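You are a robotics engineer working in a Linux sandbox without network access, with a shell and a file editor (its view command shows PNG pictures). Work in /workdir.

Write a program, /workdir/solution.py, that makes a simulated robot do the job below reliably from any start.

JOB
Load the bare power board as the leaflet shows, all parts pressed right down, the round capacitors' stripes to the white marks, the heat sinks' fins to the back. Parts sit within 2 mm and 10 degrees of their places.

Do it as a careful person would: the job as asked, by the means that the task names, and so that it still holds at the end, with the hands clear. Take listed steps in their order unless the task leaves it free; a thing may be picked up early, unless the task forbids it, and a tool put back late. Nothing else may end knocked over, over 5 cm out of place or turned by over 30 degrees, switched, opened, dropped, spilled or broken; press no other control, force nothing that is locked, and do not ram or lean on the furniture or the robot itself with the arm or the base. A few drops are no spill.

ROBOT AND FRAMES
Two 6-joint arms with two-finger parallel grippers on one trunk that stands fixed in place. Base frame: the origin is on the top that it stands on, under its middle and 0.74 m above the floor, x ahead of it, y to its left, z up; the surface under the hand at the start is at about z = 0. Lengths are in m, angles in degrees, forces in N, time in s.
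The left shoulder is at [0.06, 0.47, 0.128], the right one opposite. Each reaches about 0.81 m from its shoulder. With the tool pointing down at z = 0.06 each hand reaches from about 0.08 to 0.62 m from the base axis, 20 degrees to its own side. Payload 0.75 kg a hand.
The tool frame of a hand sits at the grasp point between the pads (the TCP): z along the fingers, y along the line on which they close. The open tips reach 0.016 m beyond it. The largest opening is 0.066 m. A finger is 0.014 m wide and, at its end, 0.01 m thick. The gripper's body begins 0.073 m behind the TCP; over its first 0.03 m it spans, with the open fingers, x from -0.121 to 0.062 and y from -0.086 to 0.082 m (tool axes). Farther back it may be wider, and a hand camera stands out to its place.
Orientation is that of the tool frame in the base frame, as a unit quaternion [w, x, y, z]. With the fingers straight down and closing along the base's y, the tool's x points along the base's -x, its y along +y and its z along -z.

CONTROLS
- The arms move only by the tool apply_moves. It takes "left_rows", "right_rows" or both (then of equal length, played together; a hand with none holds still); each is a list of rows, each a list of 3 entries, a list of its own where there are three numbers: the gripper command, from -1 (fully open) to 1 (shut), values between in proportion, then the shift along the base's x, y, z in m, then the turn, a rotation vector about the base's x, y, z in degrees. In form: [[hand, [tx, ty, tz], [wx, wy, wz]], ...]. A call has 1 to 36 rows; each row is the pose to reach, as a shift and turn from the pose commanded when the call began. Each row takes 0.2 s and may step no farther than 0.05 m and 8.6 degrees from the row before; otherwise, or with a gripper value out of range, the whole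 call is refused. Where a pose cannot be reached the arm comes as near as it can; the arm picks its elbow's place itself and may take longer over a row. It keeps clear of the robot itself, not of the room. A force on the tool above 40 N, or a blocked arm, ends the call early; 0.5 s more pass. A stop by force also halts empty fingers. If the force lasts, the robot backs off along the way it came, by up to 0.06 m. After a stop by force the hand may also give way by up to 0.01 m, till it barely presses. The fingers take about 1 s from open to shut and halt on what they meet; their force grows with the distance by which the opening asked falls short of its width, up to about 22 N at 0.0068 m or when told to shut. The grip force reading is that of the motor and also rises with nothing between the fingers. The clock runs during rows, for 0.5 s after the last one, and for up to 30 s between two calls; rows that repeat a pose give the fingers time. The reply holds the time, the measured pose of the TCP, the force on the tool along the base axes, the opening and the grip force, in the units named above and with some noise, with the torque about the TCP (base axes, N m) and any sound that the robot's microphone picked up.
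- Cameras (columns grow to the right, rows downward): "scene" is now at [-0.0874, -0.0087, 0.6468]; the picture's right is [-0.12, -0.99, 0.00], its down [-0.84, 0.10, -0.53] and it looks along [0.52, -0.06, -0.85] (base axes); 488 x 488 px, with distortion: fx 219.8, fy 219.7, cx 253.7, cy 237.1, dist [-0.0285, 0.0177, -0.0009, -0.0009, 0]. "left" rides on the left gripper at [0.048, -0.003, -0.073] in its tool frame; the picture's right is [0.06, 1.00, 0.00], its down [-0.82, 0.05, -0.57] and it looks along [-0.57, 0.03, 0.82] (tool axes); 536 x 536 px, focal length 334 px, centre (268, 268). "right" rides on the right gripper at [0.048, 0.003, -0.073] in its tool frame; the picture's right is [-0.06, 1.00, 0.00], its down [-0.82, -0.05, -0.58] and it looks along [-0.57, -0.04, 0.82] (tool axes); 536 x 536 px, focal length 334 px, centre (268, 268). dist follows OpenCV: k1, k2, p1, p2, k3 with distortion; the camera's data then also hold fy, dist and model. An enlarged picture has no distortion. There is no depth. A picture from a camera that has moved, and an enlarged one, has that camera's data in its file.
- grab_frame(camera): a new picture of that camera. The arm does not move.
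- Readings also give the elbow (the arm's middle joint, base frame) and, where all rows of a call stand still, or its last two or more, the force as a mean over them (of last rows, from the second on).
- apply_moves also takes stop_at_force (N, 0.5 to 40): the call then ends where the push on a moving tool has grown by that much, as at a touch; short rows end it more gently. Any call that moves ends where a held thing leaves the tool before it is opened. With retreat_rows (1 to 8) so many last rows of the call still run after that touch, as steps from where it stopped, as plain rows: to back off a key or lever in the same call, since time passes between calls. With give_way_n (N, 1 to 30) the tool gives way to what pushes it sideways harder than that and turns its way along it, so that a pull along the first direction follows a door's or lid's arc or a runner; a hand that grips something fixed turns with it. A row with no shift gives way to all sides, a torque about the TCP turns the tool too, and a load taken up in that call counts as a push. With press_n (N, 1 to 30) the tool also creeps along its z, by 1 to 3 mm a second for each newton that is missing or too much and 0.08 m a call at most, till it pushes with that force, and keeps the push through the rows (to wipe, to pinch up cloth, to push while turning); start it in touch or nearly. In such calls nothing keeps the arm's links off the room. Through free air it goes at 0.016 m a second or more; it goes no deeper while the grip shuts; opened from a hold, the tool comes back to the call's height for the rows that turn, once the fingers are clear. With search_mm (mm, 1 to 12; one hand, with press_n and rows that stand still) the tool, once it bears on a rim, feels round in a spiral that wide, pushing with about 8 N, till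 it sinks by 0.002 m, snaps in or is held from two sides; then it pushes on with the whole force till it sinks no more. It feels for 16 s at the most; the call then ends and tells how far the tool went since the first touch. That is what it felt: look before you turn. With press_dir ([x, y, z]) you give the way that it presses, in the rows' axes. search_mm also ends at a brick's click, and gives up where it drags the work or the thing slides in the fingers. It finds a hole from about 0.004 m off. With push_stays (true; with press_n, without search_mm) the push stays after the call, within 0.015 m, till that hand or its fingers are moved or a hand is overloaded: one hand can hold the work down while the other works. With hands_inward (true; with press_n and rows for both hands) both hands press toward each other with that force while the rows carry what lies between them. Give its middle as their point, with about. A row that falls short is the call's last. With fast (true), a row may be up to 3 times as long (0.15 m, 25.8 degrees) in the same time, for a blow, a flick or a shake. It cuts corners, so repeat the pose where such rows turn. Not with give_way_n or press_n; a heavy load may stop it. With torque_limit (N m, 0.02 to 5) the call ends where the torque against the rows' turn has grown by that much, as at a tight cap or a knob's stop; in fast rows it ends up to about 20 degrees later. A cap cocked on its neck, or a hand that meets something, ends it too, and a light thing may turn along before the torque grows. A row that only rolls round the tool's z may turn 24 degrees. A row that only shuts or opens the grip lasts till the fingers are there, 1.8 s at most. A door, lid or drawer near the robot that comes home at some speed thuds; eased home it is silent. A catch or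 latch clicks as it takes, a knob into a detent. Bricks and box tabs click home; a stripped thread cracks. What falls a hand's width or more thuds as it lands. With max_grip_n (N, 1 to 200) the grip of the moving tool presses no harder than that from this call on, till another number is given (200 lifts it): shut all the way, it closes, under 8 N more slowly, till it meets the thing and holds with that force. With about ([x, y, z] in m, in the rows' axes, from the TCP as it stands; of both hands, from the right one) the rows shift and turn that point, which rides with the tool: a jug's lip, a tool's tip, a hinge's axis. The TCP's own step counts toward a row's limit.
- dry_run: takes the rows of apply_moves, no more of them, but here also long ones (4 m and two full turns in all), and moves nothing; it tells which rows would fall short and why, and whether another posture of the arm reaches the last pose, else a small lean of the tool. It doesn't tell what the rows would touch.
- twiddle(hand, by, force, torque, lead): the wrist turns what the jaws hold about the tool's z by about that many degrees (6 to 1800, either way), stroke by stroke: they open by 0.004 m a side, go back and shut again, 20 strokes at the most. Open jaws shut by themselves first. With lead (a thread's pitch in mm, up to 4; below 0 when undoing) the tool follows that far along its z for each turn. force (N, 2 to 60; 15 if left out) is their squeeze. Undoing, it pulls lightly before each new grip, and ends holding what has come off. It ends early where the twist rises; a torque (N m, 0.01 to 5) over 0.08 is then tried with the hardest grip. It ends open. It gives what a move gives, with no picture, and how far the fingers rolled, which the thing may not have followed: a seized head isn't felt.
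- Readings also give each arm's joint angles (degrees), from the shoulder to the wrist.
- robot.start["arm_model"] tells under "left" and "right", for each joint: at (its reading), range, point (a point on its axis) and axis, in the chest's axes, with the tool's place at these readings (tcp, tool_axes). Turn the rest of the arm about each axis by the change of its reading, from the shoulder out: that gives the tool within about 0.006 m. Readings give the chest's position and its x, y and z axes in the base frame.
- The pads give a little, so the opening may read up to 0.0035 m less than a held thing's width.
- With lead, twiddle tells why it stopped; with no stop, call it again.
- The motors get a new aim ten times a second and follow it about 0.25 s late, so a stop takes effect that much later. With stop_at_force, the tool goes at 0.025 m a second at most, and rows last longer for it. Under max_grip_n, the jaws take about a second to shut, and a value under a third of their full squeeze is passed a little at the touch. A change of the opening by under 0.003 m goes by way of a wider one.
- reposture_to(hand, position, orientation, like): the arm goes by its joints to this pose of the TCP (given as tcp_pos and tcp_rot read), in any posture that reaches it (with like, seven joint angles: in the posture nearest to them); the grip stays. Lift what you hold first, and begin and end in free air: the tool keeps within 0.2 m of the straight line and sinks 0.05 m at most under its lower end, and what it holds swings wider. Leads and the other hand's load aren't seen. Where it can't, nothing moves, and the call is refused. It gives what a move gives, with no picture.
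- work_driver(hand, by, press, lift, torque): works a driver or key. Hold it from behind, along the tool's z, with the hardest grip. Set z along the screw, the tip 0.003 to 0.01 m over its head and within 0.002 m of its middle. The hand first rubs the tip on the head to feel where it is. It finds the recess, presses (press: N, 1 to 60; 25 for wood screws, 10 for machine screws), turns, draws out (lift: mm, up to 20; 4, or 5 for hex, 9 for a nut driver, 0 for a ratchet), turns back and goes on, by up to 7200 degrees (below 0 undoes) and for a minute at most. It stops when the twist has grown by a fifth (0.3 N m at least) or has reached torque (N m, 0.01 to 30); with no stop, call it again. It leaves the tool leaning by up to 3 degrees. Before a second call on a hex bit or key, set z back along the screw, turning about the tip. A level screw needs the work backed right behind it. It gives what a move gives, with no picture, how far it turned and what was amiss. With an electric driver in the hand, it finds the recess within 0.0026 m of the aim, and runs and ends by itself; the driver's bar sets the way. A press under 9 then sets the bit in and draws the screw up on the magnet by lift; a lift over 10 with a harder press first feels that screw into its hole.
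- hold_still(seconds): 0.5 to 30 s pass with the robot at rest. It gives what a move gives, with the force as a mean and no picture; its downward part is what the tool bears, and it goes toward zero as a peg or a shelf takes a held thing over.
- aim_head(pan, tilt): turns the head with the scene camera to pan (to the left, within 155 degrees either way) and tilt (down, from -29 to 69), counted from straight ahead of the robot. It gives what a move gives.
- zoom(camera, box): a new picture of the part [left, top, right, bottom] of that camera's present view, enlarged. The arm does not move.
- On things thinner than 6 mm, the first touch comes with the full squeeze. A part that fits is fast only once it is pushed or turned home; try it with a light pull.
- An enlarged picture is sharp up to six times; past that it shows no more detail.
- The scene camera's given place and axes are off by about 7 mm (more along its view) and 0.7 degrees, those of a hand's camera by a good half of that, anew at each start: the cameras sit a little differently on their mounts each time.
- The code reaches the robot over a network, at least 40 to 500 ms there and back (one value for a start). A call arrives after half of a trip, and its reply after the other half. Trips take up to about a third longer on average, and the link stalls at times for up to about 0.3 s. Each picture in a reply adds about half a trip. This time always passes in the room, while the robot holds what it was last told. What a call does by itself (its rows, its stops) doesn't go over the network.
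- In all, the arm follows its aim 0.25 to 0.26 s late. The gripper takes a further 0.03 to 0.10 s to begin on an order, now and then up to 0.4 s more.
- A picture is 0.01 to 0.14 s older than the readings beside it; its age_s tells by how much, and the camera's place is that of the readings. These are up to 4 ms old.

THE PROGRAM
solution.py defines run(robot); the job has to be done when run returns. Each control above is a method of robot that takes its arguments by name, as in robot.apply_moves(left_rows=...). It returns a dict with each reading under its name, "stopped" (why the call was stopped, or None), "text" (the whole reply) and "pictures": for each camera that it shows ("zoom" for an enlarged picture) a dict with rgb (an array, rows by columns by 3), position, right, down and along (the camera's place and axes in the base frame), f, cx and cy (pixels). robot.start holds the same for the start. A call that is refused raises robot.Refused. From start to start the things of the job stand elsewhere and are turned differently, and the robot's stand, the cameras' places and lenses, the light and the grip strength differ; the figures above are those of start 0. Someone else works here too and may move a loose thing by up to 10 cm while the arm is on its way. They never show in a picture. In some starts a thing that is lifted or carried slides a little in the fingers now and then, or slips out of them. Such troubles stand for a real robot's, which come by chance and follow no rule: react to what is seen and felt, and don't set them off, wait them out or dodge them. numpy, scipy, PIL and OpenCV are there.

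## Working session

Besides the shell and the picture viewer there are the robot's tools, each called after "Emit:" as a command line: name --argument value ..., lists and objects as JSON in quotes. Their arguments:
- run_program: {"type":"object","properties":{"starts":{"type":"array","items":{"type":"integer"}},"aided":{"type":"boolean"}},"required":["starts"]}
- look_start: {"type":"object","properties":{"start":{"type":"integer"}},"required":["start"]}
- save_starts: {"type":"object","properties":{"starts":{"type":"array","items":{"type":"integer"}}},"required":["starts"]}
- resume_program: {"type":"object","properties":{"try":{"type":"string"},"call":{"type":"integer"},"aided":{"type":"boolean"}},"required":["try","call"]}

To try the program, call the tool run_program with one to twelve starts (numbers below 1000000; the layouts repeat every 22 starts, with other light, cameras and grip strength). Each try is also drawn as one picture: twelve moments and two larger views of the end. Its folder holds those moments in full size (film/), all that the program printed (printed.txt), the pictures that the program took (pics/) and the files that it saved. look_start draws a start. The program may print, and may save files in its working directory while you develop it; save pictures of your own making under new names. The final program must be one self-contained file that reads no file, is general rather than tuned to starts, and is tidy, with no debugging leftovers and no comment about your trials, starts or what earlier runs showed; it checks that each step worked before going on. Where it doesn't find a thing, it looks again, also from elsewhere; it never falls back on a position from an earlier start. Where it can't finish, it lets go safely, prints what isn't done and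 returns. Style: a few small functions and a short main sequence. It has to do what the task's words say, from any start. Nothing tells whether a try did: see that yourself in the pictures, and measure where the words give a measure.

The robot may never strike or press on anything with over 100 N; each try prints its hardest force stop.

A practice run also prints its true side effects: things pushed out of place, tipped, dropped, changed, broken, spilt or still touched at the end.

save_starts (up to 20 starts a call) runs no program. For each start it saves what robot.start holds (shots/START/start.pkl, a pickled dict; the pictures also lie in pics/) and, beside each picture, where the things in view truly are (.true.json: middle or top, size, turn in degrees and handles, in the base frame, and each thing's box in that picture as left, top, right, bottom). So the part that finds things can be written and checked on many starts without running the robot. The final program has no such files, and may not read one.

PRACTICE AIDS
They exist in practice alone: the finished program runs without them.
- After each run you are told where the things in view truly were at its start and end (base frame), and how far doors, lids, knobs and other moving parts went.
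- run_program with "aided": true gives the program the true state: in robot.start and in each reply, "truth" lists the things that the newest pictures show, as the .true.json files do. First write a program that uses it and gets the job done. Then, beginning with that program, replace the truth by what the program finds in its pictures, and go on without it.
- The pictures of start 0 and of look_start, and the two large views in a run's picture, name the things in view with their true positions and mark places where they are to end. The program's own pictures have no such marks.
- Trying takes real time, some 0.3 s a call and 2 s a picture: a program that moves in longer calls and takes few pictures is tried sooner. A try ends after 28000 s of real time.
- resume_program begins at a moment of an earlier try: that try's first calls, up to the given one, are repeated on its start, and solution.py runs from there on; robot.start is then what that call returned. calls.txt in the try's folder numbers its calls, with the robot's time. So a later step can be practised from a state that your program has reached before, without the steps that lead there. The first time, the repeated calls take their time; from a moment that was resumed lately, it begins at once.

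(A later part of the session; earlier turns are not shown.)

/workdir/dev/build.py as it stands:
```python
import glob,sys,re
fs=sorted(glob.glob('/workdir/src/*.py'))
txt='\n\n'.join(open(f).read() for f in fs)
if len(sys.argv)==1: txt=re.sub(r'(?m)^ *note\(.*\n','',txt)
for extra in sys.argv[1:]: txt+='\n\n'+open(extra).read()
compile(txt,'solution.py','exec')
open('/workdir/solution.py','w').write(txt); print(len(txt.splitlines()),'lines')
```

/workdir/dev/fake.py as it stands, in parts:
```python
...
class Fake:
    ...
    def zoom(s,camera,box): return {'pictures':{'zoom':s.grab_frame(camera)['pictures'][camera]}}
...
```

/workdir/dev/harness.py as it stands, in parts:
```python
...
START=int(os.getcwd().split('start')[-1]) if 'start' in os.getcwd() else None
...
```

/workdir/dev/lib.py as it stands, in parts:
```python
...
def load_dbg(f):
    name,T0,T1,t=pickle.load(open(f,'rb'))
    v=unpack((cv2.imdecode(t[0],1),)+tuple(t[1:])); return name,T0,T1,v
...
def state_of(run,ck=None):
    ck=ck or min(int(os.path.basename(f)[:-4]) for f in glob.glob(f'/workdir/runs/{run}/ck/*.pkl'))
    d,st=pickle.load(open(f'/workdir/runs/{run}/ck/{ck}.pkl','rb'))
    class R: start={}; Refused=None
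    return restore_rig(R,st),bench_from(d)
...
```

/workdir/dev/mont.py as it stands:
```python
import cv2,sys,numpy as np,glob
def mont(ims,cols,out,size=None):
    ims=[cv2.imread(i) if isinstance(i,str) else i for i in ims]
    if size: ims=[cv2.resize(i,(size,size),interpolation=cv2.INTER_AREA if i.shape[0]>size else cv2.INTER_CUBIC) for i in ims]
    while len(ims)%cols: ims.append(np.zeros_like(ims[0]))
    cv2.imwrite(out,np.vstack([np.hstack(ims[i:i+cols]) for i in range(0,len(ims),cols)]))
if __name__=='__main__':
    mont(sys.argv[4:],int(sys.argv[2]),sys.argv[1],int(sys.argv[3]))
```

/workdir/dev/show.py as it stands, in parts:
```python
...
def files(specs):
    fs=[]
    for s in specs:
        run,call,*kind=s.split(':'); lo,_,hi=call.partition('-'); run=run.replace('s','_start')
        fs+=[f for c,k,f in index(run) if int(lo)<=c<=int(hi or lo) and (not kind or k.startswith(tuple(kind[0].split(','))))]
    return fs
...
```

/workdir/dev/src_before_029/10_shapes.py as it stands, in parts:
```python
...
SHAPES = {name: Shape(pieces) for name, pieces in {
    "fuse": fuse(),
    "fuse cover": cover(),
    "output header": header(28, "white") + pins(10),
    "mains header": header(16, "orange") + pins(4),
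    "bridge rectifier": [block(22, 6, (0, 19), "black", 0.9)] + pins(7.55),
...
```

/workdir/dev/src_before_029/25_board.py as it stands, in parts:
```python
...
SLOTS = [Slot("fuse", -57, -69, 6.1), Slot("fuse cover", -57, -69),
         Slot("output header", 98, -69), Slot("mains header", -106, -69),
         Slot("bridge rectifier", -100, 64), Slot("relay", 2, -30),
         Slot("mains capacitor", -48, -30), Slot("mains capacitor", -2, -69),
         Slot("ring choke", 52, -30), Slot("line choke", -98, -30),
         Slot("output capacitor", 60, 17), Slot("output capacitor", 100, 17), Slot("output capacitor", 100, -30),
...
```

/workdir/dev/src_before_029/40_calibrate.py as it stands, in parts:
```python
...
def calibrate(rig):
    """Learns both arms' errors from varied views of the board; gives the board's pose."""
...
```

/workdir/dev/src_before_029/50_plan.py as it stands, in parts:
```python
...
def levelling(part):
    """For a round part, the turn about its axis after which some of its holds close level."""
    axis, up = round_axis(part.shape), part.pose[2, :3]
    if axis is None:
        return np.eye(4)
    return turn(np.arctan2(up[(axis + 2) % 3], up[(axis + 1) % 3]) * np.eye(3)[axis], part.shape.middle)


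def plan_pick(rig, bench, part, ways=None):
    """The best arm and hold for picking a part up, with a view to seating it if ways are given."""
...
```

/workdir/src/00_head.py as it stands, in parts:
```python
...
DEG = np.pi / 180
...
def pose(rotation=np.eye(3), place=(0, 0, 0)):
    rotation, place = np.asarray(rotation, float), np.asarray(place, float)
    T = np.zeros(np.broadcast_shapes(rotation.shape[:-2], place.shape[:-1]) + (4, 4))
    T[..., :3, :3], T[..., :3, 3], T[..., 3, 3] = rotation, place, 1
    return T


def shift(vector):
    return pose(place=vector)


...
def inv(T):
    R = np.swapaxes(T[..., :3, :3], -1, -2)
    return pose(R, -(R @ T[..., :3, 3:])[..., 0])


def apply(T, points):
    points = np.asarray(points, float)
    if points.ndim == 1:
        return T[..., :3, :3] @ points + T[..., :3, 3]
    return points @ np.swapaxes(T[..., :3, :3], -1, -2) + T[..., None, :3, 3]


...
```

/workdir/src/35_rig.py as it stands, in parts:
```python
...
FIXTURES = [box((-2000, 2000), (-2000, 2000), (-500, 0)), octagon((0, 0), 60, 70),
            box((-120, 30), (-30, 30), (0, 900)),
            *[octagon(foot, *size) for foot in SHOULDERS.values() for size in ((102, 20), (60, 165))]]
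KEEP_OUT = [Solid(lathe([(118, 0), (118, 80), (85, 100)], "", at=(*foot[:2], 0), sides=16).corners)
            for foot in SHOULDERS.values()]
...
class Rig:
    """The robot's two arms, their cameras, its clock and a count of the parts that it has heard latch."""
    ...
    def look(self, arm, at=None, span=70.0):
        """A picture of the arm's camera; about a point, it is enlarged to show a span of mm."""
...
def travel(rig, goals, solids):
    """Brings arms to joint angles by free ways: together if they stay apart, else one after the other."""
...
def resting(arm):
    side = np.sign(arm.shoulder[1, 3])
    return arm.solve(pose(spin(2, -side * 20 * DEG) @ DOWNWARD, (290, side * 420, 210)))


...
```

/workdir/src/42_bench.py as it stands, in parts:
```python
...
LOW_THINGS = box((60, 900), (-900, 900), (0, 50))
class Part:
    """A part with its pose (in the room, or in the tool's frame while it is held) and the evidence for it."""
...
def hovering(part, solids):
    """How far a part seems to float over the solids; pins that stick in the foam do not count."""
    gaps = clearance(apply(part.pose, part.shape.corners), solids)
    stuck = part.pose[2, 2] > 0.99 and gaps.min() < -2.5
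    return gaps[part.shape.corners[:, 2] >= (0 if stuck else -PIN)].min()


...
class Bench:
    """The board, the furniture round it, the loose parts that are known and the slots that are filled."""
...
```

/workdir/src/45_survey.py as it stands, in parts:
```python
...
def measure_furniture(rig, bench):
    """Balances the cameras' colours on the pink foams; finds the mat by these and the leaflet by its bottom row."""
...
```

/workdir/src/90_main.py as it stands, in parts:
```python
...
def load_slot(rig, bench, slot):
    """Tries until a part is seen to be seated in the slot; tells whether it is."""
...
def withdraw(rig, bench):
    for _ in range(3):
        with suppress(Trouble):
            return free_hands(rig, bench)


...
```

```bash
cd /workdir; grep -n "time\|def reply\|return" dev/sim.py | head -30; cat > dev/exp14.py <<'EOF'
def run(robot):
    if START==3: return
    rig=RIG[0]=Rig(robot)
    if START==25:
        return travel(rig,{a:resting(a) for a in rig.arms},FIXTURES+KEEP_OUT+[LOW_THINGS])
    bench=Bench(calibrate(rig)); measure_furniture(rig,bench)
    jobs={2:[('fuse',(506,99,10))],8:[('fuse',(84,-85,3)),('ring choke',(358,-403,26))],1:[('fuse',(483,37,11))],
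          12:[('line choke',(382,439,25)),('reservoir capacitor',(210,582,30))]}[START%22]
    for name,at in jobs:
        bench.loose.append(Part(name,shift(at)@shift(-SHAPES[name].middle)))
    if START%22==12: bench.loose.append(Part('fuse',shift((47,191,3))))
    for name,at in jobs:
        slot=next(s for s in SLOTS if s.name==name)
        t=robot.t; ok=load_slot(rig,bench,slot); print('RESULT',name,ok,'%.0f %.0f'%(robot.t,robot.t-t))
    withdraw(rig,bench)
TRIES,PATIENCE=3,120
class Search(Search):
    def parts(self,near): return []
EOF
python3 dev/build.py dev/exp14.py dev/harness.py; rm -f STOP; (nohup sh -c 'sleep 1000; touch /workdir/STOP' >/dev/null 2>&1 &)
```

```text
9:    def reply(s,stopped=None):
10:        r={'stopped':stopped,'text':getattr(s,'text',''),'time':s.t}; s.text=''
14:        return r
16:        s.arms[hand].aim=pose(Rotation.from_quat(np.roll(orientation,-1)).as_matrix(),np.array(position)*1e3); s.t+=.8; return s.reply()
49:        s.t+=0.2*n+0.7; return s.reply(stopped)
52:    return Fit(60,.8,ps[0].pose.copy()) if ps else Fit(-5,.2,shift(place))
55:    def moved(s,T): MOVED[0]=T; v=View.moved(s,T); v.T=T; return v
57:    rig.robot._r.t+=.4; return V(np.zeros((536,536,3),np.uint8),334,(267.5,267.5),arm.tool()@arm.mount)
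59:    T=getattr(view,'T',np.eye(4)); f=true_fit(shape,apply(inv(T),place),within); return f._replace(pose=T@f.pose)
61:    if sh is not SHAPES['fuse']: return f
62:    return f._replace(pose=min((f.pose@turn(a*DEG*X) for a in range(360)),key=lambda U:-np.sum(U[:3,:3]*T[:3,:3])))
87:    r=ROBOT[0]=Proxy(Fake(n,WORLD)); t=time.process_time(); D['run'](r); print('sim time %.0f calls %d cpu %.0f'%(r.t,r.n,time.process_time()-t))
2502 lines
```

Emit:
run_program --starts '[3,25,2,24,8,30,1,12]' --aided true

```text
start 3: the program ran to its end; ended at 0 s after 0 calls; force stops 0; side effects: none; picture: runs/029_start3/film.png
truly, at the start (base frame, m): bare power board middle [0.35, -0.035, 0.026], turned -90.0 degrees; main transformer middle [0.46, 0.443, 0.017], turned -5.0 degrees; standby transformer middle [0.209, -0.261, 0.019], turned -144.0 degrees; output capacitor middle [0.27, -0.188, 0.015], turned 95.0 degrees; output capacitor middle [0.35, -0.42, 0.025], turned -90.0 degrees; output capacitor middle [0.35, 0.265, 0.025], turned -90.0 degrees; line choke middle [0.138, 0.149, 0.009], turned 38.0 degrees; ring choke middle [0.454, -0.492, 0.011], turned 38.0 degrees; mains capacitor middle [0.445, -0.25, 0.022], turned -90.0 degrees; mains capacitor middle [0.165, -0.22, 0.006], turned 118.0 degrees; relay middle [0.378, -0.197, 0.015], turned -154.0 degrees; bridge rectifier middle [0.13, 0.116, 0.003], turned 132.0 degrees; mains header middle [0.167, 0.033, 0.005], turned 7.0 degrees; output header middle [0.353, -0.479, 0.012], turned 41.0 degrees; heat sink middle [0.499, 0.236, 0.022], turned -15.0 degrees; heat sink middle [0.197, -0.471, 0.022], turned -101.0 degrees
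truly, at the end (base frame, m): bare power board middle [0.35, -0.035, 0.026], turned -90.0 degrees; main transformer middle [0.46, 0.443, 0.017], turned -5.0 degrees; standby transformer middle [0.209, -0.261, 0.019], turned -144.0 degrees; output capacitor middle [0.27, -0.188, 0.015], turned 95.0 degrees; output capacitor middle [0.35, -0.42, 0.025], turned -90.0 degrees; output capacitor middle [0.35, 0.265, 0.025], turned -90.0 degrees; line choke middle [0.138, 0.149, 0.009], turned 38.0 degrees; ring choke middle [0.454, -0.492, 0.011], turned 38.0 degrees; mains capacitor middle [0.445, -0.25, 0.022], turned -90.0 degrees; mains capacitor middle [0.165, -0.22, 0.006], turned 118.0 degrees; relay middle [0.378, -0.197, 0.015], turned -154.0 degrees; bridge rectifier middle [0.13, 0.116, 0.003], turned 132.0 degrees; mains header middle [0.167, 0.033, 0.005], turned 7.0 degrees; output header middle [0.353, -0.479, 0.012], turned 41.0 degrees; heat sink middle [0.499, 0.236, 0.022], turned -15.0 degrees; heat sink middle [0.197, -0.471, 0.022], turned -101.0 degrees

start 25: the program ran to its end; ended at 5 s after 3 calls; force stops 0; side effects: screen cloth is still touched; picture: runs/029_start25/film.png
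truly, at the start (base frame, m): bare power board middle [0.35, -0.035, 0.026], turned -90.0 degrees; main transformer middle [0.46, 0.443, 0.017], turned -5.0 degrees; standby transformer middle [0.209, -0.261, 0.019], turned -144.0 degrees; output capacitor middle [0.27, -0.188, 0.015], turned 95.0 degrees; output capacitor middle [0.35, -0.42, 0.025], turned -90.0 degrees; output capacitor middle [0.35, 0.265, 0.025], turned -90.0 degrees; line choke middle [0.138, 0.149, 0.009], turned 38.0 degrees; ring choke middle [0.454, -0.491, 0.011], turned 38.0 degrees; mains capacitor middle [0.445, -0.25, 0.022], turned -90.0 degrees; mains capacitor middle [0.165, -0.219, 0.006], turned 118.0 degrees; relay middle [0.378, -0.197, 0.015], turned -154.0 degrees; bridge rectifier middle [0.13, 0.117, 0.003], turned 132.0 degrees; mains header middle [0.167, 0.033, 0.005], turned 7.0 degrees; output header middle [0.354, -0.478, 0.012], turned 41.0 degrees; heat sink middle [0.499, 0.236, 0.022], turned -15.0 degrees; heat sink middle [0.198, -0.471, 0.022], turned -101.0 degrees
truly, at the end (base frame, m): bare power board middle [0.35, -0.035, 0.026], turned -90.0 degrees; main transformer middle [0.46, 0.443, 0.017], turned -5.0 degrees; standby transformer middle [0.209, -0.261, 0.019], turned -144.0 degrees; output capacitor middle [0.27, -0.188, 0.015], turned 95.0 degrees; output capacitor middle [0.35, -0.42, 0.025], turned -90.0 degrees; output capacitor middle [0.35, 0.265, 0.025], turned -90.0 degrees; line choke middle [0.138, 0.149, 0.009], turned 38.0 degrees; ring choke middle [0.454, -0.491, 0.011], turned 38.0 degrees; mains capacitor middle [0.445, -0.25, 0.022], turned -90.0 degrees; mains capacitor middle [0.165, -0.219, 0.006], turned 118.0 degrees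; relay middle [0.378, -0.197, 0.015], turned -154.0 degrees; bridge rectifier middle [0.13, 0.117, 0.003], turned 132.0 degrees; mains header middle [0.167, 0.033, 0.005], turned 7.0 degrees; output header middle [0.354, -0.478, 0.012], turned 41.0 degrees; heat sink middle [0.499, 0.236, 0.022], turned -15.0 degrees; heat sink middle [0.198, -0.471, 0.022], turned -101.0 degrees

start 2: the program ran to its end; ended at 134 s after 57 calls; force stops 0; side effects: none; picture: runs/029_start2/film.png
truly, at the start (base frame, m): bare power board middle [0.35, 0.015, 0.026], turned -90.0 degrees; main transformer middle [0.37, 0.48, 0.021], turned -74.0 degrees; standby transformer middle [0.547, -0.36, 0.012], turned -9.0 degrees; output capacitor middle [0.35, -0.2, 0.025], turned -90.0 degrees; output capacitor middle [0.392, -0.432, 0.015], turned -71.0 degrees; output capacitor middle [0.35, 0.315, 0.025], turned -90.0 degrees; line choke middle [0.348, 0.177, 0.016], turned -172.0 degrees; ring choke middle [0.263, -0.46, 0.007], turned -78.0 degrees; mains capacitor middle [0.445, -0.2, 0.022], turned -90.0 degrees; mains capacitor middle [0.153, -0.217, 0.006], turned 74.0 degrees; relay middle [0.419, -0.423, 0.015], turned -110.0 degrees; bridge rectifier middle [0.499, 0.221, 0.01], turned -173.0 degrees; mains header middle [0.48, 0.159, 0.012], turned -29.0 degrees; output header middle [0.528, -0.254, 0.005], turned -167.0 degrees; heat sink middle [0.521, 0.317, 0.013], turned -144.0 degrees; heat sink middle [0.239, -0.324, 0.032], turned 18.0 degrees
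truly, at the end (base frame, m): bare power board middle [0.35, 0.015, 0.026], turned -90.0 degrees; main transformer middle [0.37, 0.48, 0.021], turned -74.0 degrees; standby transformer middle [0.547, -0.36, 0.012], turned -9.0 degrees; output capacitor middle [0.35, -0.2, 0.025], turned -90.0 degrees; output capacitor middle [0.392, -0.432, 0.015], turned -127.0 degrees; output capacitor middle [0.35, 0.315, 0.025], turned -90.0 degrees; line choke middle [0.348, 0.177, 0.016], turned -172.0 degrees; ring choke middle [0.263, -0.46, 0.007], turned -78.0 degrees; mains capacitor middle [0.445, -0.2, 0.022], turned -90.0 degrees; mains capacitor middle [0.153, -0.217, 0.006], turned 74.0 degrees; relay middle [0.419, -0.423, 0.015], turned -110.0 degrees; bridge rectifier middle [0.499, 0.221, 0.01], turned -173.0 degrees; mains header middle [0.481, 0.159, 0.012], turned -29.0 degrees; output header middle [0.528, -0.254, 0.005], turned -167.0 degrees; heat sink middle [0.522, 0.317, 0.013], turned -145.0 degrees; heat sink middle [0.239, -0.298, 0.032], turned 17.0 degrees

start 24: the program ran to its end; ended at 197 s after 96 calls; force stops 0; side effects: none; picture: runs/029_start24/film.png
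truly, at the start (base frame, m): bare power board middle [0.35, 0.015, 0.026], turned -90.0 degrees; main transformer middle [0.37, 0.48, 0.021], turned -74.0 degrees; standby transformer middle [0.547, -0.36, 0.012], turned -9.0 degrees; output capacitor middle [0.35, -0.2, 0.025], turned -90.0 degrees; output capacitor middle [0.391, -0.432, 0.015], turned -66.0 degrees; output capacitor middle [0.35, 0.315, 0.025], turned -90.0 degrees; line choke middle [0.348, 0.177, 0.016], turned -172.0 degrees; ring choke middle [0.263, -0.46, 0.007], turned -78.0 degrees; mains capacitor middle [0.445, -0.2, 0.022], turned -90.0 degrees; mains capacitor middle [0.153, -0.217, 0.006], turned 74.0 degrees; relay middle [0.419, -0.423, 0.015], turned -110.0 degrees; bridge rectifier middle [0.499, 0.221, 0.01], turned -173.0 degrees; mains header middle [0.48, 0.159, 0.012], turned -29.0 degrees; output header middle [0.528, -0.254, 0.005], turned -167.0 degrees; heat sink middle [0.521, 0.317, 0.013], turned -144.0 degrees; heat sink middle [0.239, -0.325, 0.031], turned 18.0 degrees
truly, at the end (base frame, m): bare power board middle [0.35, 0.015, 0.026], turned -90.0 degrees; main transformer middle [0.37, 0.48, 0.021], turned -74.0 degrees; standby transformer middle [0.547, -0.36, 0.012], turned -9.0 degrees; output capacitor middle [0.35, -0.2, 0.025], turned -90.0 degrees; output capacitor middle [0.392, -0.432, 0.015], turned -127.0 degrees; output capacitor middle [0.35, 0.315, 0.025], turned -90.0 degrees; line choke middle [0.348, 0.177, 0.016], turned -172.0 degrees; ring choke middle [0.263, -0.46, 0.007], turned -78.0 degrees; mains capacitor middle [0.445, -0.2, 0.022], turned -90.0 degrees; mains capacitor middle [0.153, -0.217, 0.006], turned 74.0 degrees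; relay middle [0.419, -0.423, 0.015], turned -110.0 degrees; bridge rectifier middle [0.499, 0.221, 0.01], turned -173.0 degrees; mains header middle [0.481, 0.159, 0.012], turned -29.0 degrees; output header middle [0.528, -0.254, 0.005], turned -167.0 degrees; heat sink middle [0.522, 0.317, 0.013], turned -145.0 degrees; heat sink middle [0.237, -0.294, 0.028], turned 16.0 degrees

start 8: the program ran to its end; ended at 308 s after 136 calls; force stops 0; side effects: none; picture: runs/029_start8/film.png
truly, at the start (base frame, m): bare power board middle [0.35, 0.015, 0.026], turned -90.0 degrees; main transformer middle [0.532, 0.347, 0.018], turned 52.0 degrees; standby transformer middle [0.529, -0.413, 0.01], turned 75.0 degrees; output capacitor middle [0.271, -0.149, 0.015], turned -90.0 degrees; output capacitor middle [0.35, -0.37, 0.025], turned -90.0 degrees; output capacitor middle [0.35, 0.315, 0.025], turned -90.0 degrees; line choke middle [0.419, 0.509, 0.009], turned -134.0 degrees; ring choke middle [0.358, -0.403, 0.026], turned 157.0 degrees; mains capacitor middle [0.503, -0.198, 0.013], turned 97.0 degrees; mains capacitor middle [0.239, -0.149, 0.013], turned -81.0 degrees; relay middle [0.481, -0.46, 0.011], turned -15.0 degrees; bridge rectifier middle [0.504, 0.104, 0.01], turned -57.0 degrees; mains header middle [0.34, 0.179, 0.012], turned 29.0 degrees; output header middle [0.538, -0.268, 0.005], turned -21.0 degrees; heat sink middle [0.162, -0.243, 0.008], turned 75.0 degrees; reservoir capacitor middle [0.153, 0.254, 0.013], turned 96.0 degrees
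truly, at the end (base frame, m): bare power board middle [0.348, 0.015, 0.026], turned -90.0 degrees; main transformer middle [0.532, 0.346, 0.018], turned 53.0 degrees; standby transformer middle [0.529, -0.413, 0.01], turned 75.0 degrees; output capacitor middle [0.268, -0.15, 0.015], turned -90.0 degrees; output capacitor middle [0.346, -0.37, 0.025], turned -90.0 degrees; output capacitor middle [0.349, 0.314, 0.025], turned -90.0 degrees; line choke middle [0.419, 0.509, 0.009], turned -134.0 degrees; ring choke middle [0.317, -0.039, 0.048], turned -90.0 degrees; mains capacitor middle [0.5, -0.199, 0.013], turned 97.0 degrees; mains capacitor middle [0.237, -0.149, 0.013], turned -81.0 degrees; relay middle [0.481, -0.46, 0.011], turned -15.0 degrees; bridge rectifier middle [0.502, 0.103, 0.01], turned -58.0 degrees; mains header middle [0.339, 0.179, 0.012], turned 28.0 degrees; output header middle [0.538, -0.268, 0.005], turned -21.0 degrees; heat sink middle [0.447, 0.314, 0.028], turned -90.0 degrees; heat sink middle [0.162, -0.243, 0.008], turned 75.0 degrees

start 30: the program ran to its end; ended at 261 s after 140 calls; force stops 0; side effects: none; picture: runs/029_start30/film.png
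truly, at the start (base frame, m): bare power board middle [0.35, 0.015, 0.026], turned -90.0 degrees; main transformer middle [0.532, 0.347, 0.018], turned 52.0 degrees; standby transformer middle [0.529, -0.413, 0.01], turned 75.0 degrees; output capacitor middle [0.35, -0.37, 0.025], turned -90.0 degrees; output capacitor middle [0.35, 0.315, 0.025], turned -90.0 degrees; line choke middle [0.419, 0.509, 0.009], turned -134.0 degrees; ring choke middle [0.358, -0.403, 0.026], turned 157.0 degrees; mains capacitor middle [0.503, -0.198, 0.013], turned 97.0 degrees; mains capacitor middle [0.239, -0.149, 0.013], turned -81.0 degrees; relay middle [0.481, -0.46, 0.011], turned -15.0 degrees; bridge rectifier middle [0.504, 0.104, 0.01], turned -57.0 degrees; mains header middle [0.34, 0.179, 0.012], turned 29.0 degrees; output header middle [0.538, -0.268, 0.005], turned -21.0 degrees; heat sink middle [0.447, 0.315, 0.028], turned -90.0 degrees; reservoir capacitor middle [0.153, 0.254, 0.013], turned 96.0 degrees; reservoir capacitor middle [0.141, 0.34, 0.012], turned -51.0 degrees
truly, at the end (base frame, m): bare power board middle [0.348, 0.015, 0.026], turned -90.0 degrees; main transformer middle [0.532, 0.346, 0.018], turned 53.0 degrees; standby transformer middle [0.529, -0.413, 0.01], turned 75.0 degrees; output capacitor middle [0.346, -0.37, 0.025], turned -90.0 degrees; output capacitor middle [0.349, 0.315, 0.025], turned -90.0 degrees; line choke middle [0.419, 0.509, 0.009], turned -134.0 degrees; ring choke middle [0.318, -0.04, 0.048], turned -90.0 degrees; mains capacitor middle [0.5, -0.2, 0.013], turned 97.0 degrees; mains capacitor middle [0.236, -0.149, 0.013], turned -81.0 degrees; relay middle [0.481, -0.46, 0.011], turned -15.0 degrees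; bridge rectifier middle [0.502, 0.103, 0.01], turned -58.0 degrees; mains header middle [0.339, 0.179, 0.012], turned 28.0 degrees; output header middle [0.538, -0.268, 0.005], turned -21.0 degrees; heat sink middle [0.446, 0.314, 0.028], turned -90.0 degrees; heat sink middle [0.162, -0.243, 0.008], turned 75.0 degrees; reservoir capacitor middle [0.153, 0.254, 0.013], turned 96.0 degrees

start 1: the program ran to its end; ended at 218 s after 109 calls; force stops 0; side effects: none; picture: runs/029_start1/film.png
truly, at the start (base frame, m): bare power board middle [0.35, 0.015, 0.026], turned -90.0 degrees; main transformer middle [0.418, 0.492, 0.017], turned 109.0 degrees; standby transformer middle [0.136, -0.15, 0.012], turned 32.0 degrees; output capacitor middle [0.35, -0.2, 0.025], turned -90.0 degrees; output capacitor middle [0.346, -0.467, 0.008], turned 158.0 degrees; output capacitor middle [0.35, 0.315, 0.025], turned -90.0 degrees; line choke middle [0.541, 0.398, 0.009], turned -95.0 degrees; mains capacitor middle [0.497, -0.253, 0.013], turned -163.0 degrees; mains capacitor middle [0.206, -0.234, 0.013], turned 135.0 degrees; relay middle [0.153, -0.028, 0.011], turned -135.0 degrees; bridge rectifier middle [0.492, 0.138, 0.01], turned -50.0 degrees; mains header middle [0.167, 0.253, 0.008], turned 29.0 degrees; output header middle [0.242, -0.451, 0.005], turned 103.0 degrees; heat sink middle [0.54, 0.343, 0.008], turned -35.0 degrees; heat sink middle [0.168, -0.367, 0.012], turned -60.0 degrees; reservoir capacitor middle [0.255, 0.23, 0.03], turned -90.0 degrees
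truly, at the end (base frame, m): bare power board middle [0.35, 0.016, 0.026], turned -90.0 degrees; main transformer middle [0.418, 0.492, 0.017], turned 109.0 degrees; standby transformer middle [0.136, -0.15, 0.012], turned 32.0 degrees; output capacitor middle [0.35, -0.2, 0.025], turned -90.0 degrees; output capacitor middle [0.346, -0.467, 0.008], turned 158.0 degrees; line choke middle [0.541, 0.398, 0.009], turned -95.0 degrees; ring choke middle [0.48, -0.417, 0.017], turned -132.0 degrees; mains capacitor middle [0.497, -0.253, 0.013], turned -163.0 degrees; mains capacitor middle [0.206, -0.234, 0.013], turned 135.0 degrees; relay middle [0.153, -0.028, 0.011], turned -135.0 degrees; bridge rectifier middle [0.492, 0.138, 0.01], turned -50.0 degrees; mains header middle [0.167, 0.253, 0.008], turned 29.0 degrees; output header middle [0.242, -0.451, 0.005], turned 103.0 degrees; heat sink middle [0.54, 0.343, 0.008], turned -35.0 degrees; heat sink middle [0.168, -0.367, 0.012], turned -60.0 degrees; reservoir capacitor middle [0.255, 0.23, 0.03], turned -90.0 degrees

start 12: the program ran to its end; ended at 260 s after 129 calls; force stops 0; side effects: none; picture: runs/029_start12/film.png
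truly, at the start (base frame, m): bare power board middle [0.3, 0.165, 0.026], turned -90.0 degrees; main transformer middle [0.488, 0.584, 0.017], turned -3.0 degrees; standby transformer middle [0.115, -0.025, 0.01], turned 126.0 degrees; output capacitor middle [0.3, -0.05, 0.025], turned -90.0 degrees; output capacitor middle [0.225, -0.268, 0.015], turned -98.0 degrees; output capacitor middle [0.3, 0.465, 0.025], turned -90.0 degrees; line choke middle [0.382, 0.439, 0.025], turned -104.0 degrees; ring choke middle [0.438, -0.308, 0.013], turned -125.0 degrees; mains capacitor middle [0.481, -0.111, 0.006], turned -137.0 degrees; mains capacitor middle [0.205, -0.05, 0.022], turned -90.0 degrees; relay middle [0.452, -0.039, 0.018], turned 138.0 degrees; bridge rectifier middle [0.428, 0.162, 0.01], turned 88.0 degrees; mains header middle [0.093, 0.21, 0.005], turned -112.0 degrees; output header middle [0.445, 0.087, 0.012], turned 27.0 degrees; heat sink middle [0.457, 0.443, 0.021], turned 147.0 degrees; heat sink middle [0.13, -0.106, 0.012], turned -142.0 degrees
truly, at the end (base frame, m): bare power board middle [0.297, 0.165, 0.026], turned -90.0 degrees; main transformer middle [0.488, 0.584, 0.017], turned -3.0 degrees; standby transformer middle [0.115, -0.025, 0.01], turned 126.0 degrees; output capacitor middle [0.299, -0.05, 0.025], turned -90.0 degrees; output capacitor middle [0.225, -0.269, 0.015], turned -97.0 degrees; output capacitor middle [0.296, 0.465, 0.025], turned -90.0 degrees; line choke middle [0.266, 0.261, 0.047], turned 90.0 degrees; ring choke middle [0.438, -0.308, 0.013], turned -125.0 degrees; mains capacitor middle [0.481, -0.111, 0.006], turned -137.0 degrees; mains capacitor middle [0.204, -0.051, 0.022], turned -90.0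 degrees; relay middle [0.441, -0.05, 0.015], turned 139.0 degrees; bridge rectifier middle [0.425, 0.163, 0.01], turned 88.0 degrees; mains header middle [0.093, 0.21, 0.005], turned -112.0 degrees; output header middle [0.443, 0.088, 0.012], turned 27.0 degrees; heat sink middle [0.454, 0.443, 0.021], turned 148.0 degrees; heat sink middle [0.128, -0.107, 0.012], turned -142.0 degrees
```

```bash
cd /workdir; pkill -f "sleep 1000"; rm -f STOP; for s in 2 24 1 8 30 12; do echo == $s; grep -E "fuse|trying|RESULT|touched|pulled|reached|heard|missed|Error" runs/029_start$s/log.txt | grep -v -E "inspect|seated" | cut -c1-150 | head -24; done; ls runs/029_start25/film
```

```text
== 2
43 96 first fuse 37 0.77 at (505.0 99.6 11.5) moved (-1.0 0.6 1.5) (-111.7 99.1 -24.9)
45 102 examine fuse 68 0.70 at (506.2 99.3 10.0) moved (1.2 -0.3 -1.4) (-5.0 3.9 -4.1)
45 102 room fuse (506.2 99.3 10.0)(71.4 -66.1 -66.6)
48 114 again fuse 35 0.68 at (503.9 98.4 10.2) moved (-2.4 -0.9 0.1) (-0.0 -0.0 -0.3)
50 117 reached (-0.1 0.2 0.3) (1.7 -1.9 5.4)
51 118 touched (-0.1 -0.4 -1.1) (0.3 0.0 9.3)
52 120 pinch fuse 0.20 6.30 (0.5 1.4 -1.2)(-0.1 0.2 0.1)
the fingers missed the fuse; trying again
56 125 first fuse -4 0.25 at (517.8 102.8 7.8) moved (14.0 4.4 -2.4) (13.2 -120.0 -111.2)
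no fuse was found; trying again
no fuse was found; trying again
RESULT fuse False 125 37
== 24
42 90 first fuse 36 0.78 at (505.5 98.8 10.0) moved (-0.5 -0.2 0.0) (131.5 -120.3 -8.0)
44 98 examine fuse 68 0.74 at (505.5 98.9 10.3) moved (-0.1 0.1 0.3) (-0.1 1.7 0.2)
44 98 room fuse (505.5 98.9 10.3)(73.5 -64.1 -67.6)
46 108 again fuse 33 0.68 at (505.5 98.7 10.3) moved (0.1 -0.2 0.0) (-0.0 0.0 -1.2)
48 111 reached (-0.5 -0.4 0.5) (-8.6 7.9 1.6)
49 112 touched (0.2 0.2 -1.5) (0.5 -2.0 10.1)
50 114 pinch fuse 28.60 6.30 (-0.3 0.9 -1.5)(-0.0 -0.3 0.1)
58 131 first fuse 35 0.77 at (219.9 -26.8 11.2) moved (-0.6 -1.4 -2.1) (-6.7 95.0 -2.9)
60 137 examine fuse 68 0.74 at (220.2 -25.8 9.4) moved (0.2 1.0 -1.8) (8.1 -178.2 3.9)
60 137 pick fuse 5.42 left (-0.0 1.0 -0.0) (0.0 -0.0 -1.0) (0.0 -1.0 0.0) (-0.0 4.3 0.0)
63 151 again fuse 37 0.76 at (220.2 -25.9 9.4) moved (0.0 -0.1 0.0) (-0.1 0.0 0.1)
66 155 reached (-1.0 0.4 -0.5) (3.6 -12.9 -1.3)
67 156 touched (0.4 -1.0 -0.3) (0.6 -2.2 8.5)
68 157 pinch fuse 5.00 6.30 (0.6 0.2 -0.1)(0.0 0.2 -0.4)
80 175 heard heard: snap 1
RESULT fuse True 193 108
== 1
43 101 first fuse 35 0.77 at (483.2 36.8 11.4) moved (0.2 -0.2 0.4) (10.3 -113.3 -123.6)
45 107 examine fuse 36 0.55 at (488.3 34.8 6.1) moved (5.1 -2.0 -5.3) (2.3 -1.8 1.4)
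45 107 room fuse (488.3 34.8 6.1)(15.2 -119.0 -118.9)
there is no room to grasp the fuse; trying again
47 112 first fuse 36 0.76 at (482.4 33.3 7.7) moved (-5.9 -1.5 1.6) (84.0 21.6 3.2)
49 118 examine fuse 56 0.67 at (481.9 36.9 12.7) moved (-0.5 3.7 5.0) (-6.5 1.2 -2.1)
49 118 room fuse (481.9 36.9 12.7)(15.5 -119.0 -118.9)
51 124 again fuse 33 0.65 at (481.9 36.7 12.8) moved (-0.1 -0.2 0.1) (0.0 -0.0 -0.0)
55 129 reached (0.4 -0.5 0.7) (6.0 -6.4 0.2)
56 130 touched (-0.3 -0.1 -3.0) (2.4 -3.8 11.4)
57 132 pinch fuse 28.70 6.30 (0.1 0.4 -1.7)(-0.2 0.4 0.3)
60 138 missed left (-1.7 1.4 -16.4) (-78.8 42.7 56.4 9.0 71.4 -37.4) (-78.7 40.8 56.8 9.1 71.1 -37.8)
66 149 first fuse 39 0.80 at (208.0 -79.0 8.3) moved (-3.3 4.2 -1.9) (46.6 -86.4 -143.3)
68 154 examine fuse 63 0.70 at (208.6 -80.1 10.3) moved (0.6 -1.1 2.1) (2.7 -4.5 -3.3)
68 154 pick fuse 6.29 left (-0.0 1.0 0.0) (0.0 0.0 1.0) (0.0 -1.0 0.0) (0.0 4.2 -0.0)
71 169 again fuse 36 0.77 at (207.1 -80.3 10.8) moved (-1.6 -0.2 0.5) (0.0 -0.0 -0.1)
73 172 reached (-0.1 1.0 -0.4) (-0.2 -1.7 3.7)
74 173 touched (0.6 -1.1 -0.7) (2.0 -8.4 11.7)
75 174 pinch fuse 5.20 6.30 (0.3 -1.4 -0.6)(0.1 -0.1 0.1)
94 196 heard heard: snap 1
RESULT fuse True 214 121
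== 8
42 101 first fuse 28 0.66 at (83.9 -85.6 0.3) moved (-0.1 -0.6 -2.7) (78.9 48.5 31.0)
44 111 examine fuse 45 0.63 at (84.0 -85.6 0.6) moved (0.1 0.0 0.2) (-52.8 -65.8 18.9)
44 111 pick fuse 14.64 left (-0.2 1.0 -0.0) (0.0 0.0 1.0) (0.1 -1.0 0.0) (-0.5 3.9 -0.0)
47 128 again fuse 30 0.68 at (84.0 -84.8 0.3) moved (-0.0 0.8 -0.3) (-0.0 -0.1 -0.5)
51 134 reached (1.0 1.1 -2.7) (1.2 0.2 8.3)
the fingers did not get round the fuse; trying again
55 150 first fuse 40 0.81 at (84.3 -84.9 1.1) moved (0.4 -0.1 0.8) (-109.7 -140.6 24.1)
57 157 examine fuse 56 0.67 at (83.8 -85.7 1.9) moved (-0.6 -0.9 0.8) (-52.2 -76.5 -3.1)
57 157 pick fuse 15.75 left (0.1 1.0 0.0) (0.0 0.0 1.0) (-0.3 -1.0 0.0) (0.9 3.4 -0.0)
60 173 again fuse 35 0.77 at (83.5 -84.9 1.6) moved (-0.3 0.8 -0.3) (0.2 -0.2 0.5)
64 179 reached (0.8 0.6 -2.0) (0.9 -1.5 10.0)
65 180 touched (1.1 0.5 1.1) (1.2 1.5 10.1)
66 181 pinch fuse 5.40 6.30 (-0.6 -1.0 1.2)(0.1 -0.1 0.2)
80 201 heard heard: snap 1
RESULT fuse True 219 125
101 241 reached (-0.4 0.6 -0.9) (1.5 -0.1 3.2)
103 244 pulled (-2.8 -0.1 -6.3) -18.40
RESULT ring choke True 303 84
== 30
42 89 first fuse 32 0.71 at (84.6 -85.0 1.0) moved (0.6 -0.0 -2.0) (-27.6 27.6 -127.0)
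44 99 examine fuse 49 0.65 at (84.6 -85.0 0.1) moved (0.0 -0.0 -0.9) (5.1 6.8 -1.1)
44 99 room fuse (84.6 -85.0 0.1)(36.9 -97.2 -88.7)
46 115 again fuse 39 0.80 at (85.1 -84.7 0.3) moved (0.5 0.3 0.2) (0.2 -0.3 -0.9)
50 120 reached (-0.4 0.2 -1.9) (-1.4 -0.2 10.4)
51 121 touched (0.0 0.5 1.1) (-0.3 -0.9 13.2)
52 122 pinch fuse 5.20 6.30 (0.5 0.3 1.2)(0.1 -0.0 0.0)
54 124 other way fuse 26 0.76 at (1.2 0.5 13.4) moved (0.7 0.5 -2.5) (10.6 172.7 0.9)
60 135 first fuse 40 0.84 at (218.7 -45.2 10.5) moved (-0.1 -0.4 -0.3) (7.2 2.4 -0.4)
62 140 examine fuse 65 0.73 at (218.8 -45.1 10.3) moved (0.2 0.1 -0.2) (90.3 -0.5 -3.6)
62 140 pick fuse 5.31 left (-0.0 1.0 -0.0) (0.0 -0.0 -1.0) (0.0 -1.0 0.0) (-0.0 4.3 0.0)
64 147 again fuse 38 0.77 at (218.3 -45.6 10.1) moved (-0.5 -0.5 -0.2) (0.0 0.3 0.2)
66 150 reached (-0.7 0.8 -0.2) (1.3 -1.4 3.4)
67 150 touched (0.3 0.4 -1.7) (1.7 -5.3 11.5)
68 152 pinch fuse 5.40 6.30 (0.4 -0.7 -1.5)(0.0 0.1 -0.2)
83 169 heard heard: snap 1
RESULT fuse True 186 104
106 204 reached (0.1 -0.2 0.3) (0.7 -0.4 3.4)
108 206 pulled (-4.0 -0.3 -6.5) -21.80
RESULT ring choke True 257 71
== 12
49 109 reached (-0.2 0.2 -0.2) (1.3 0.8 2.7)
51 111 pulled (-1.2 0.4 -6.2) -20.80
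RESULT line choke True 163 77
95 198 reached (-0.4 0.8 0.1) (0.0 1.4 -1.1)
97 200 pulled (-3.0 -1.1 -4.0) -27.00
115 240 heard heard: snap 1
RESULT reservoir capacitor True 254 92
00_0s.png
01_0s.png
02_0s.png
03_0s.png
04_0s.png
05_0s.png
06_5s.png
07_5s.png
08_5s.png
09_5s.png
10_5s.png
11_5s.png
```

View /workdir/runs/029_start25/film.png

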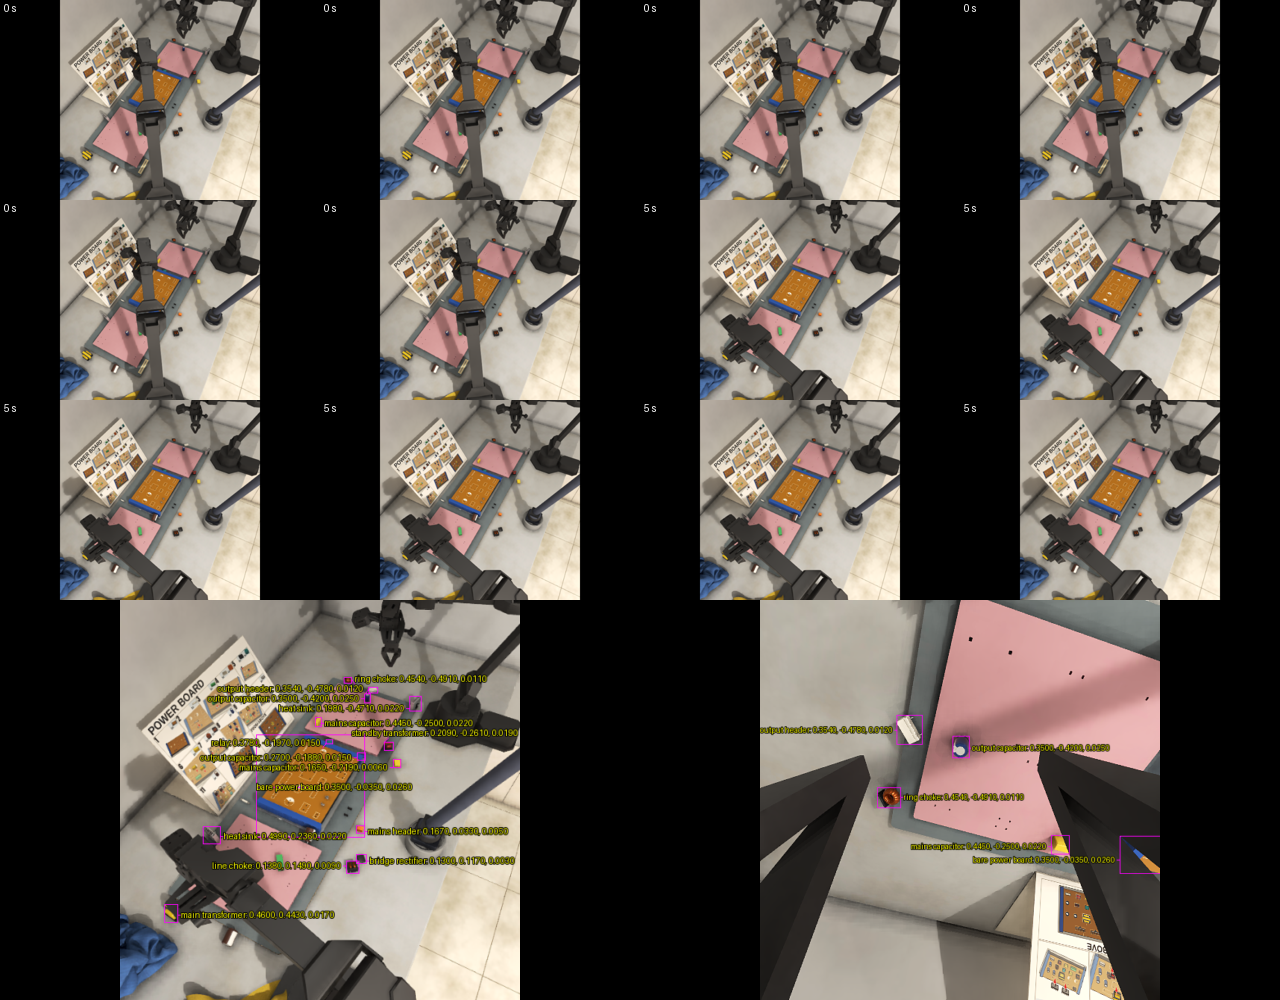

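```bash
cd /workdir; cat > dev/exp15.py <<'EOF'
def run(robot):
    k=START//22
    if k==2: return robot.hold_still(seconds=5)
    rig=RIG[0]=Rig(robot); S=FIXTURES+KEEP_OUT+[LOW_THINGS]; q0={a:a.q.copy() for a in rig.arms}; L=rig.arms[0]
    travel(rig,{a:resting(a) for a in rig.arms},S); print(q0[L]/DEG,L.q/DEG)
    if k==3: travel(rig,q0,S)
    if k==4: travel(rig,{L:np.r_[-30*DEG,L.q[1:]]},S)
    if k==5: travel(rig,{L:np.r_[L.q[0],q0[L][1:]]},S)
    if k==6: travel(rig,{L:np.r_[q0[L][0],L.q[1:]]},S)
    v=rig.look(L); print(L.q/DEG)
    robot.aim_head(pan=75,tilt=55); r=robot.zoom(camera='scene',box=[120,120,370,370])
EOF
python3 dev/build.py dev/exp15.py dev/harness.py; cd dev; cat > t28.py <<'EOF'
from lib import *
from show import files
for r,c in(('029_start2','029s2:45'),('029_start24','029s24:44'),('029_start1','029s1:49')):
    rig,b=state_of(r); p=b.loose[0]; p.pose=load_dbg(files([c])[0][:-4]+'.pkl')[2]; p.pose=p.pose@levelling(p)
    cost,arm,h=plan_pick(rig,b,p); T=p.pose@h.poses[0]
    print(r,cost,arm.name,'axis',p.pose[:3,0],'tool y',T[:3,1],'z',T[:3,2],'fuse in tool',apply(inv(T),p.middle),h.widths,h.spans,'hov',hovering(p,b.furniture),'leaflet x',b.leaflet.corners[:,0].min(),p.middle)
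EOF
python3 t28.py; python3 show.py 400 3 029s2:43-56 029s1:43-45
```

```text
2495 lines
029_start2 8.030901200113805 left axis [ 0.07 -1.   -0.01] tool y [ 0. -1. -0.] z [ 0.26 -0.   -0.97] fuse in tool [ 0.    0.   16.06] [6.3] [30.37] hov -0.20747375 leaflet x 529.4372387969256 [506.25  99.29  10.05]
029_start24 8.061482459070067 left axis [ 0.09 -0.99 -0.05] tool y [-0. -1. -0.] z [ 0.26 -0.   -0.97] fuse in tool [-0.    0.   15.43] [6.3] [30.48] hov -0.52657175 leaflet x 529.9027367299805 [505.48  98.92  10.34]
029_start1 8.139374420710483 left axis [-0.96 -0.26  0.01] tool y [0.87 0.5  0.  ] z [ 0.13 -0.22 -0.97] fuse in tool [ 0.   -0.   16.07] [6.3] [30.61] hov 2.4722605 leaflet x 519.3557770498625 [481.94  36.92  12.72]
```

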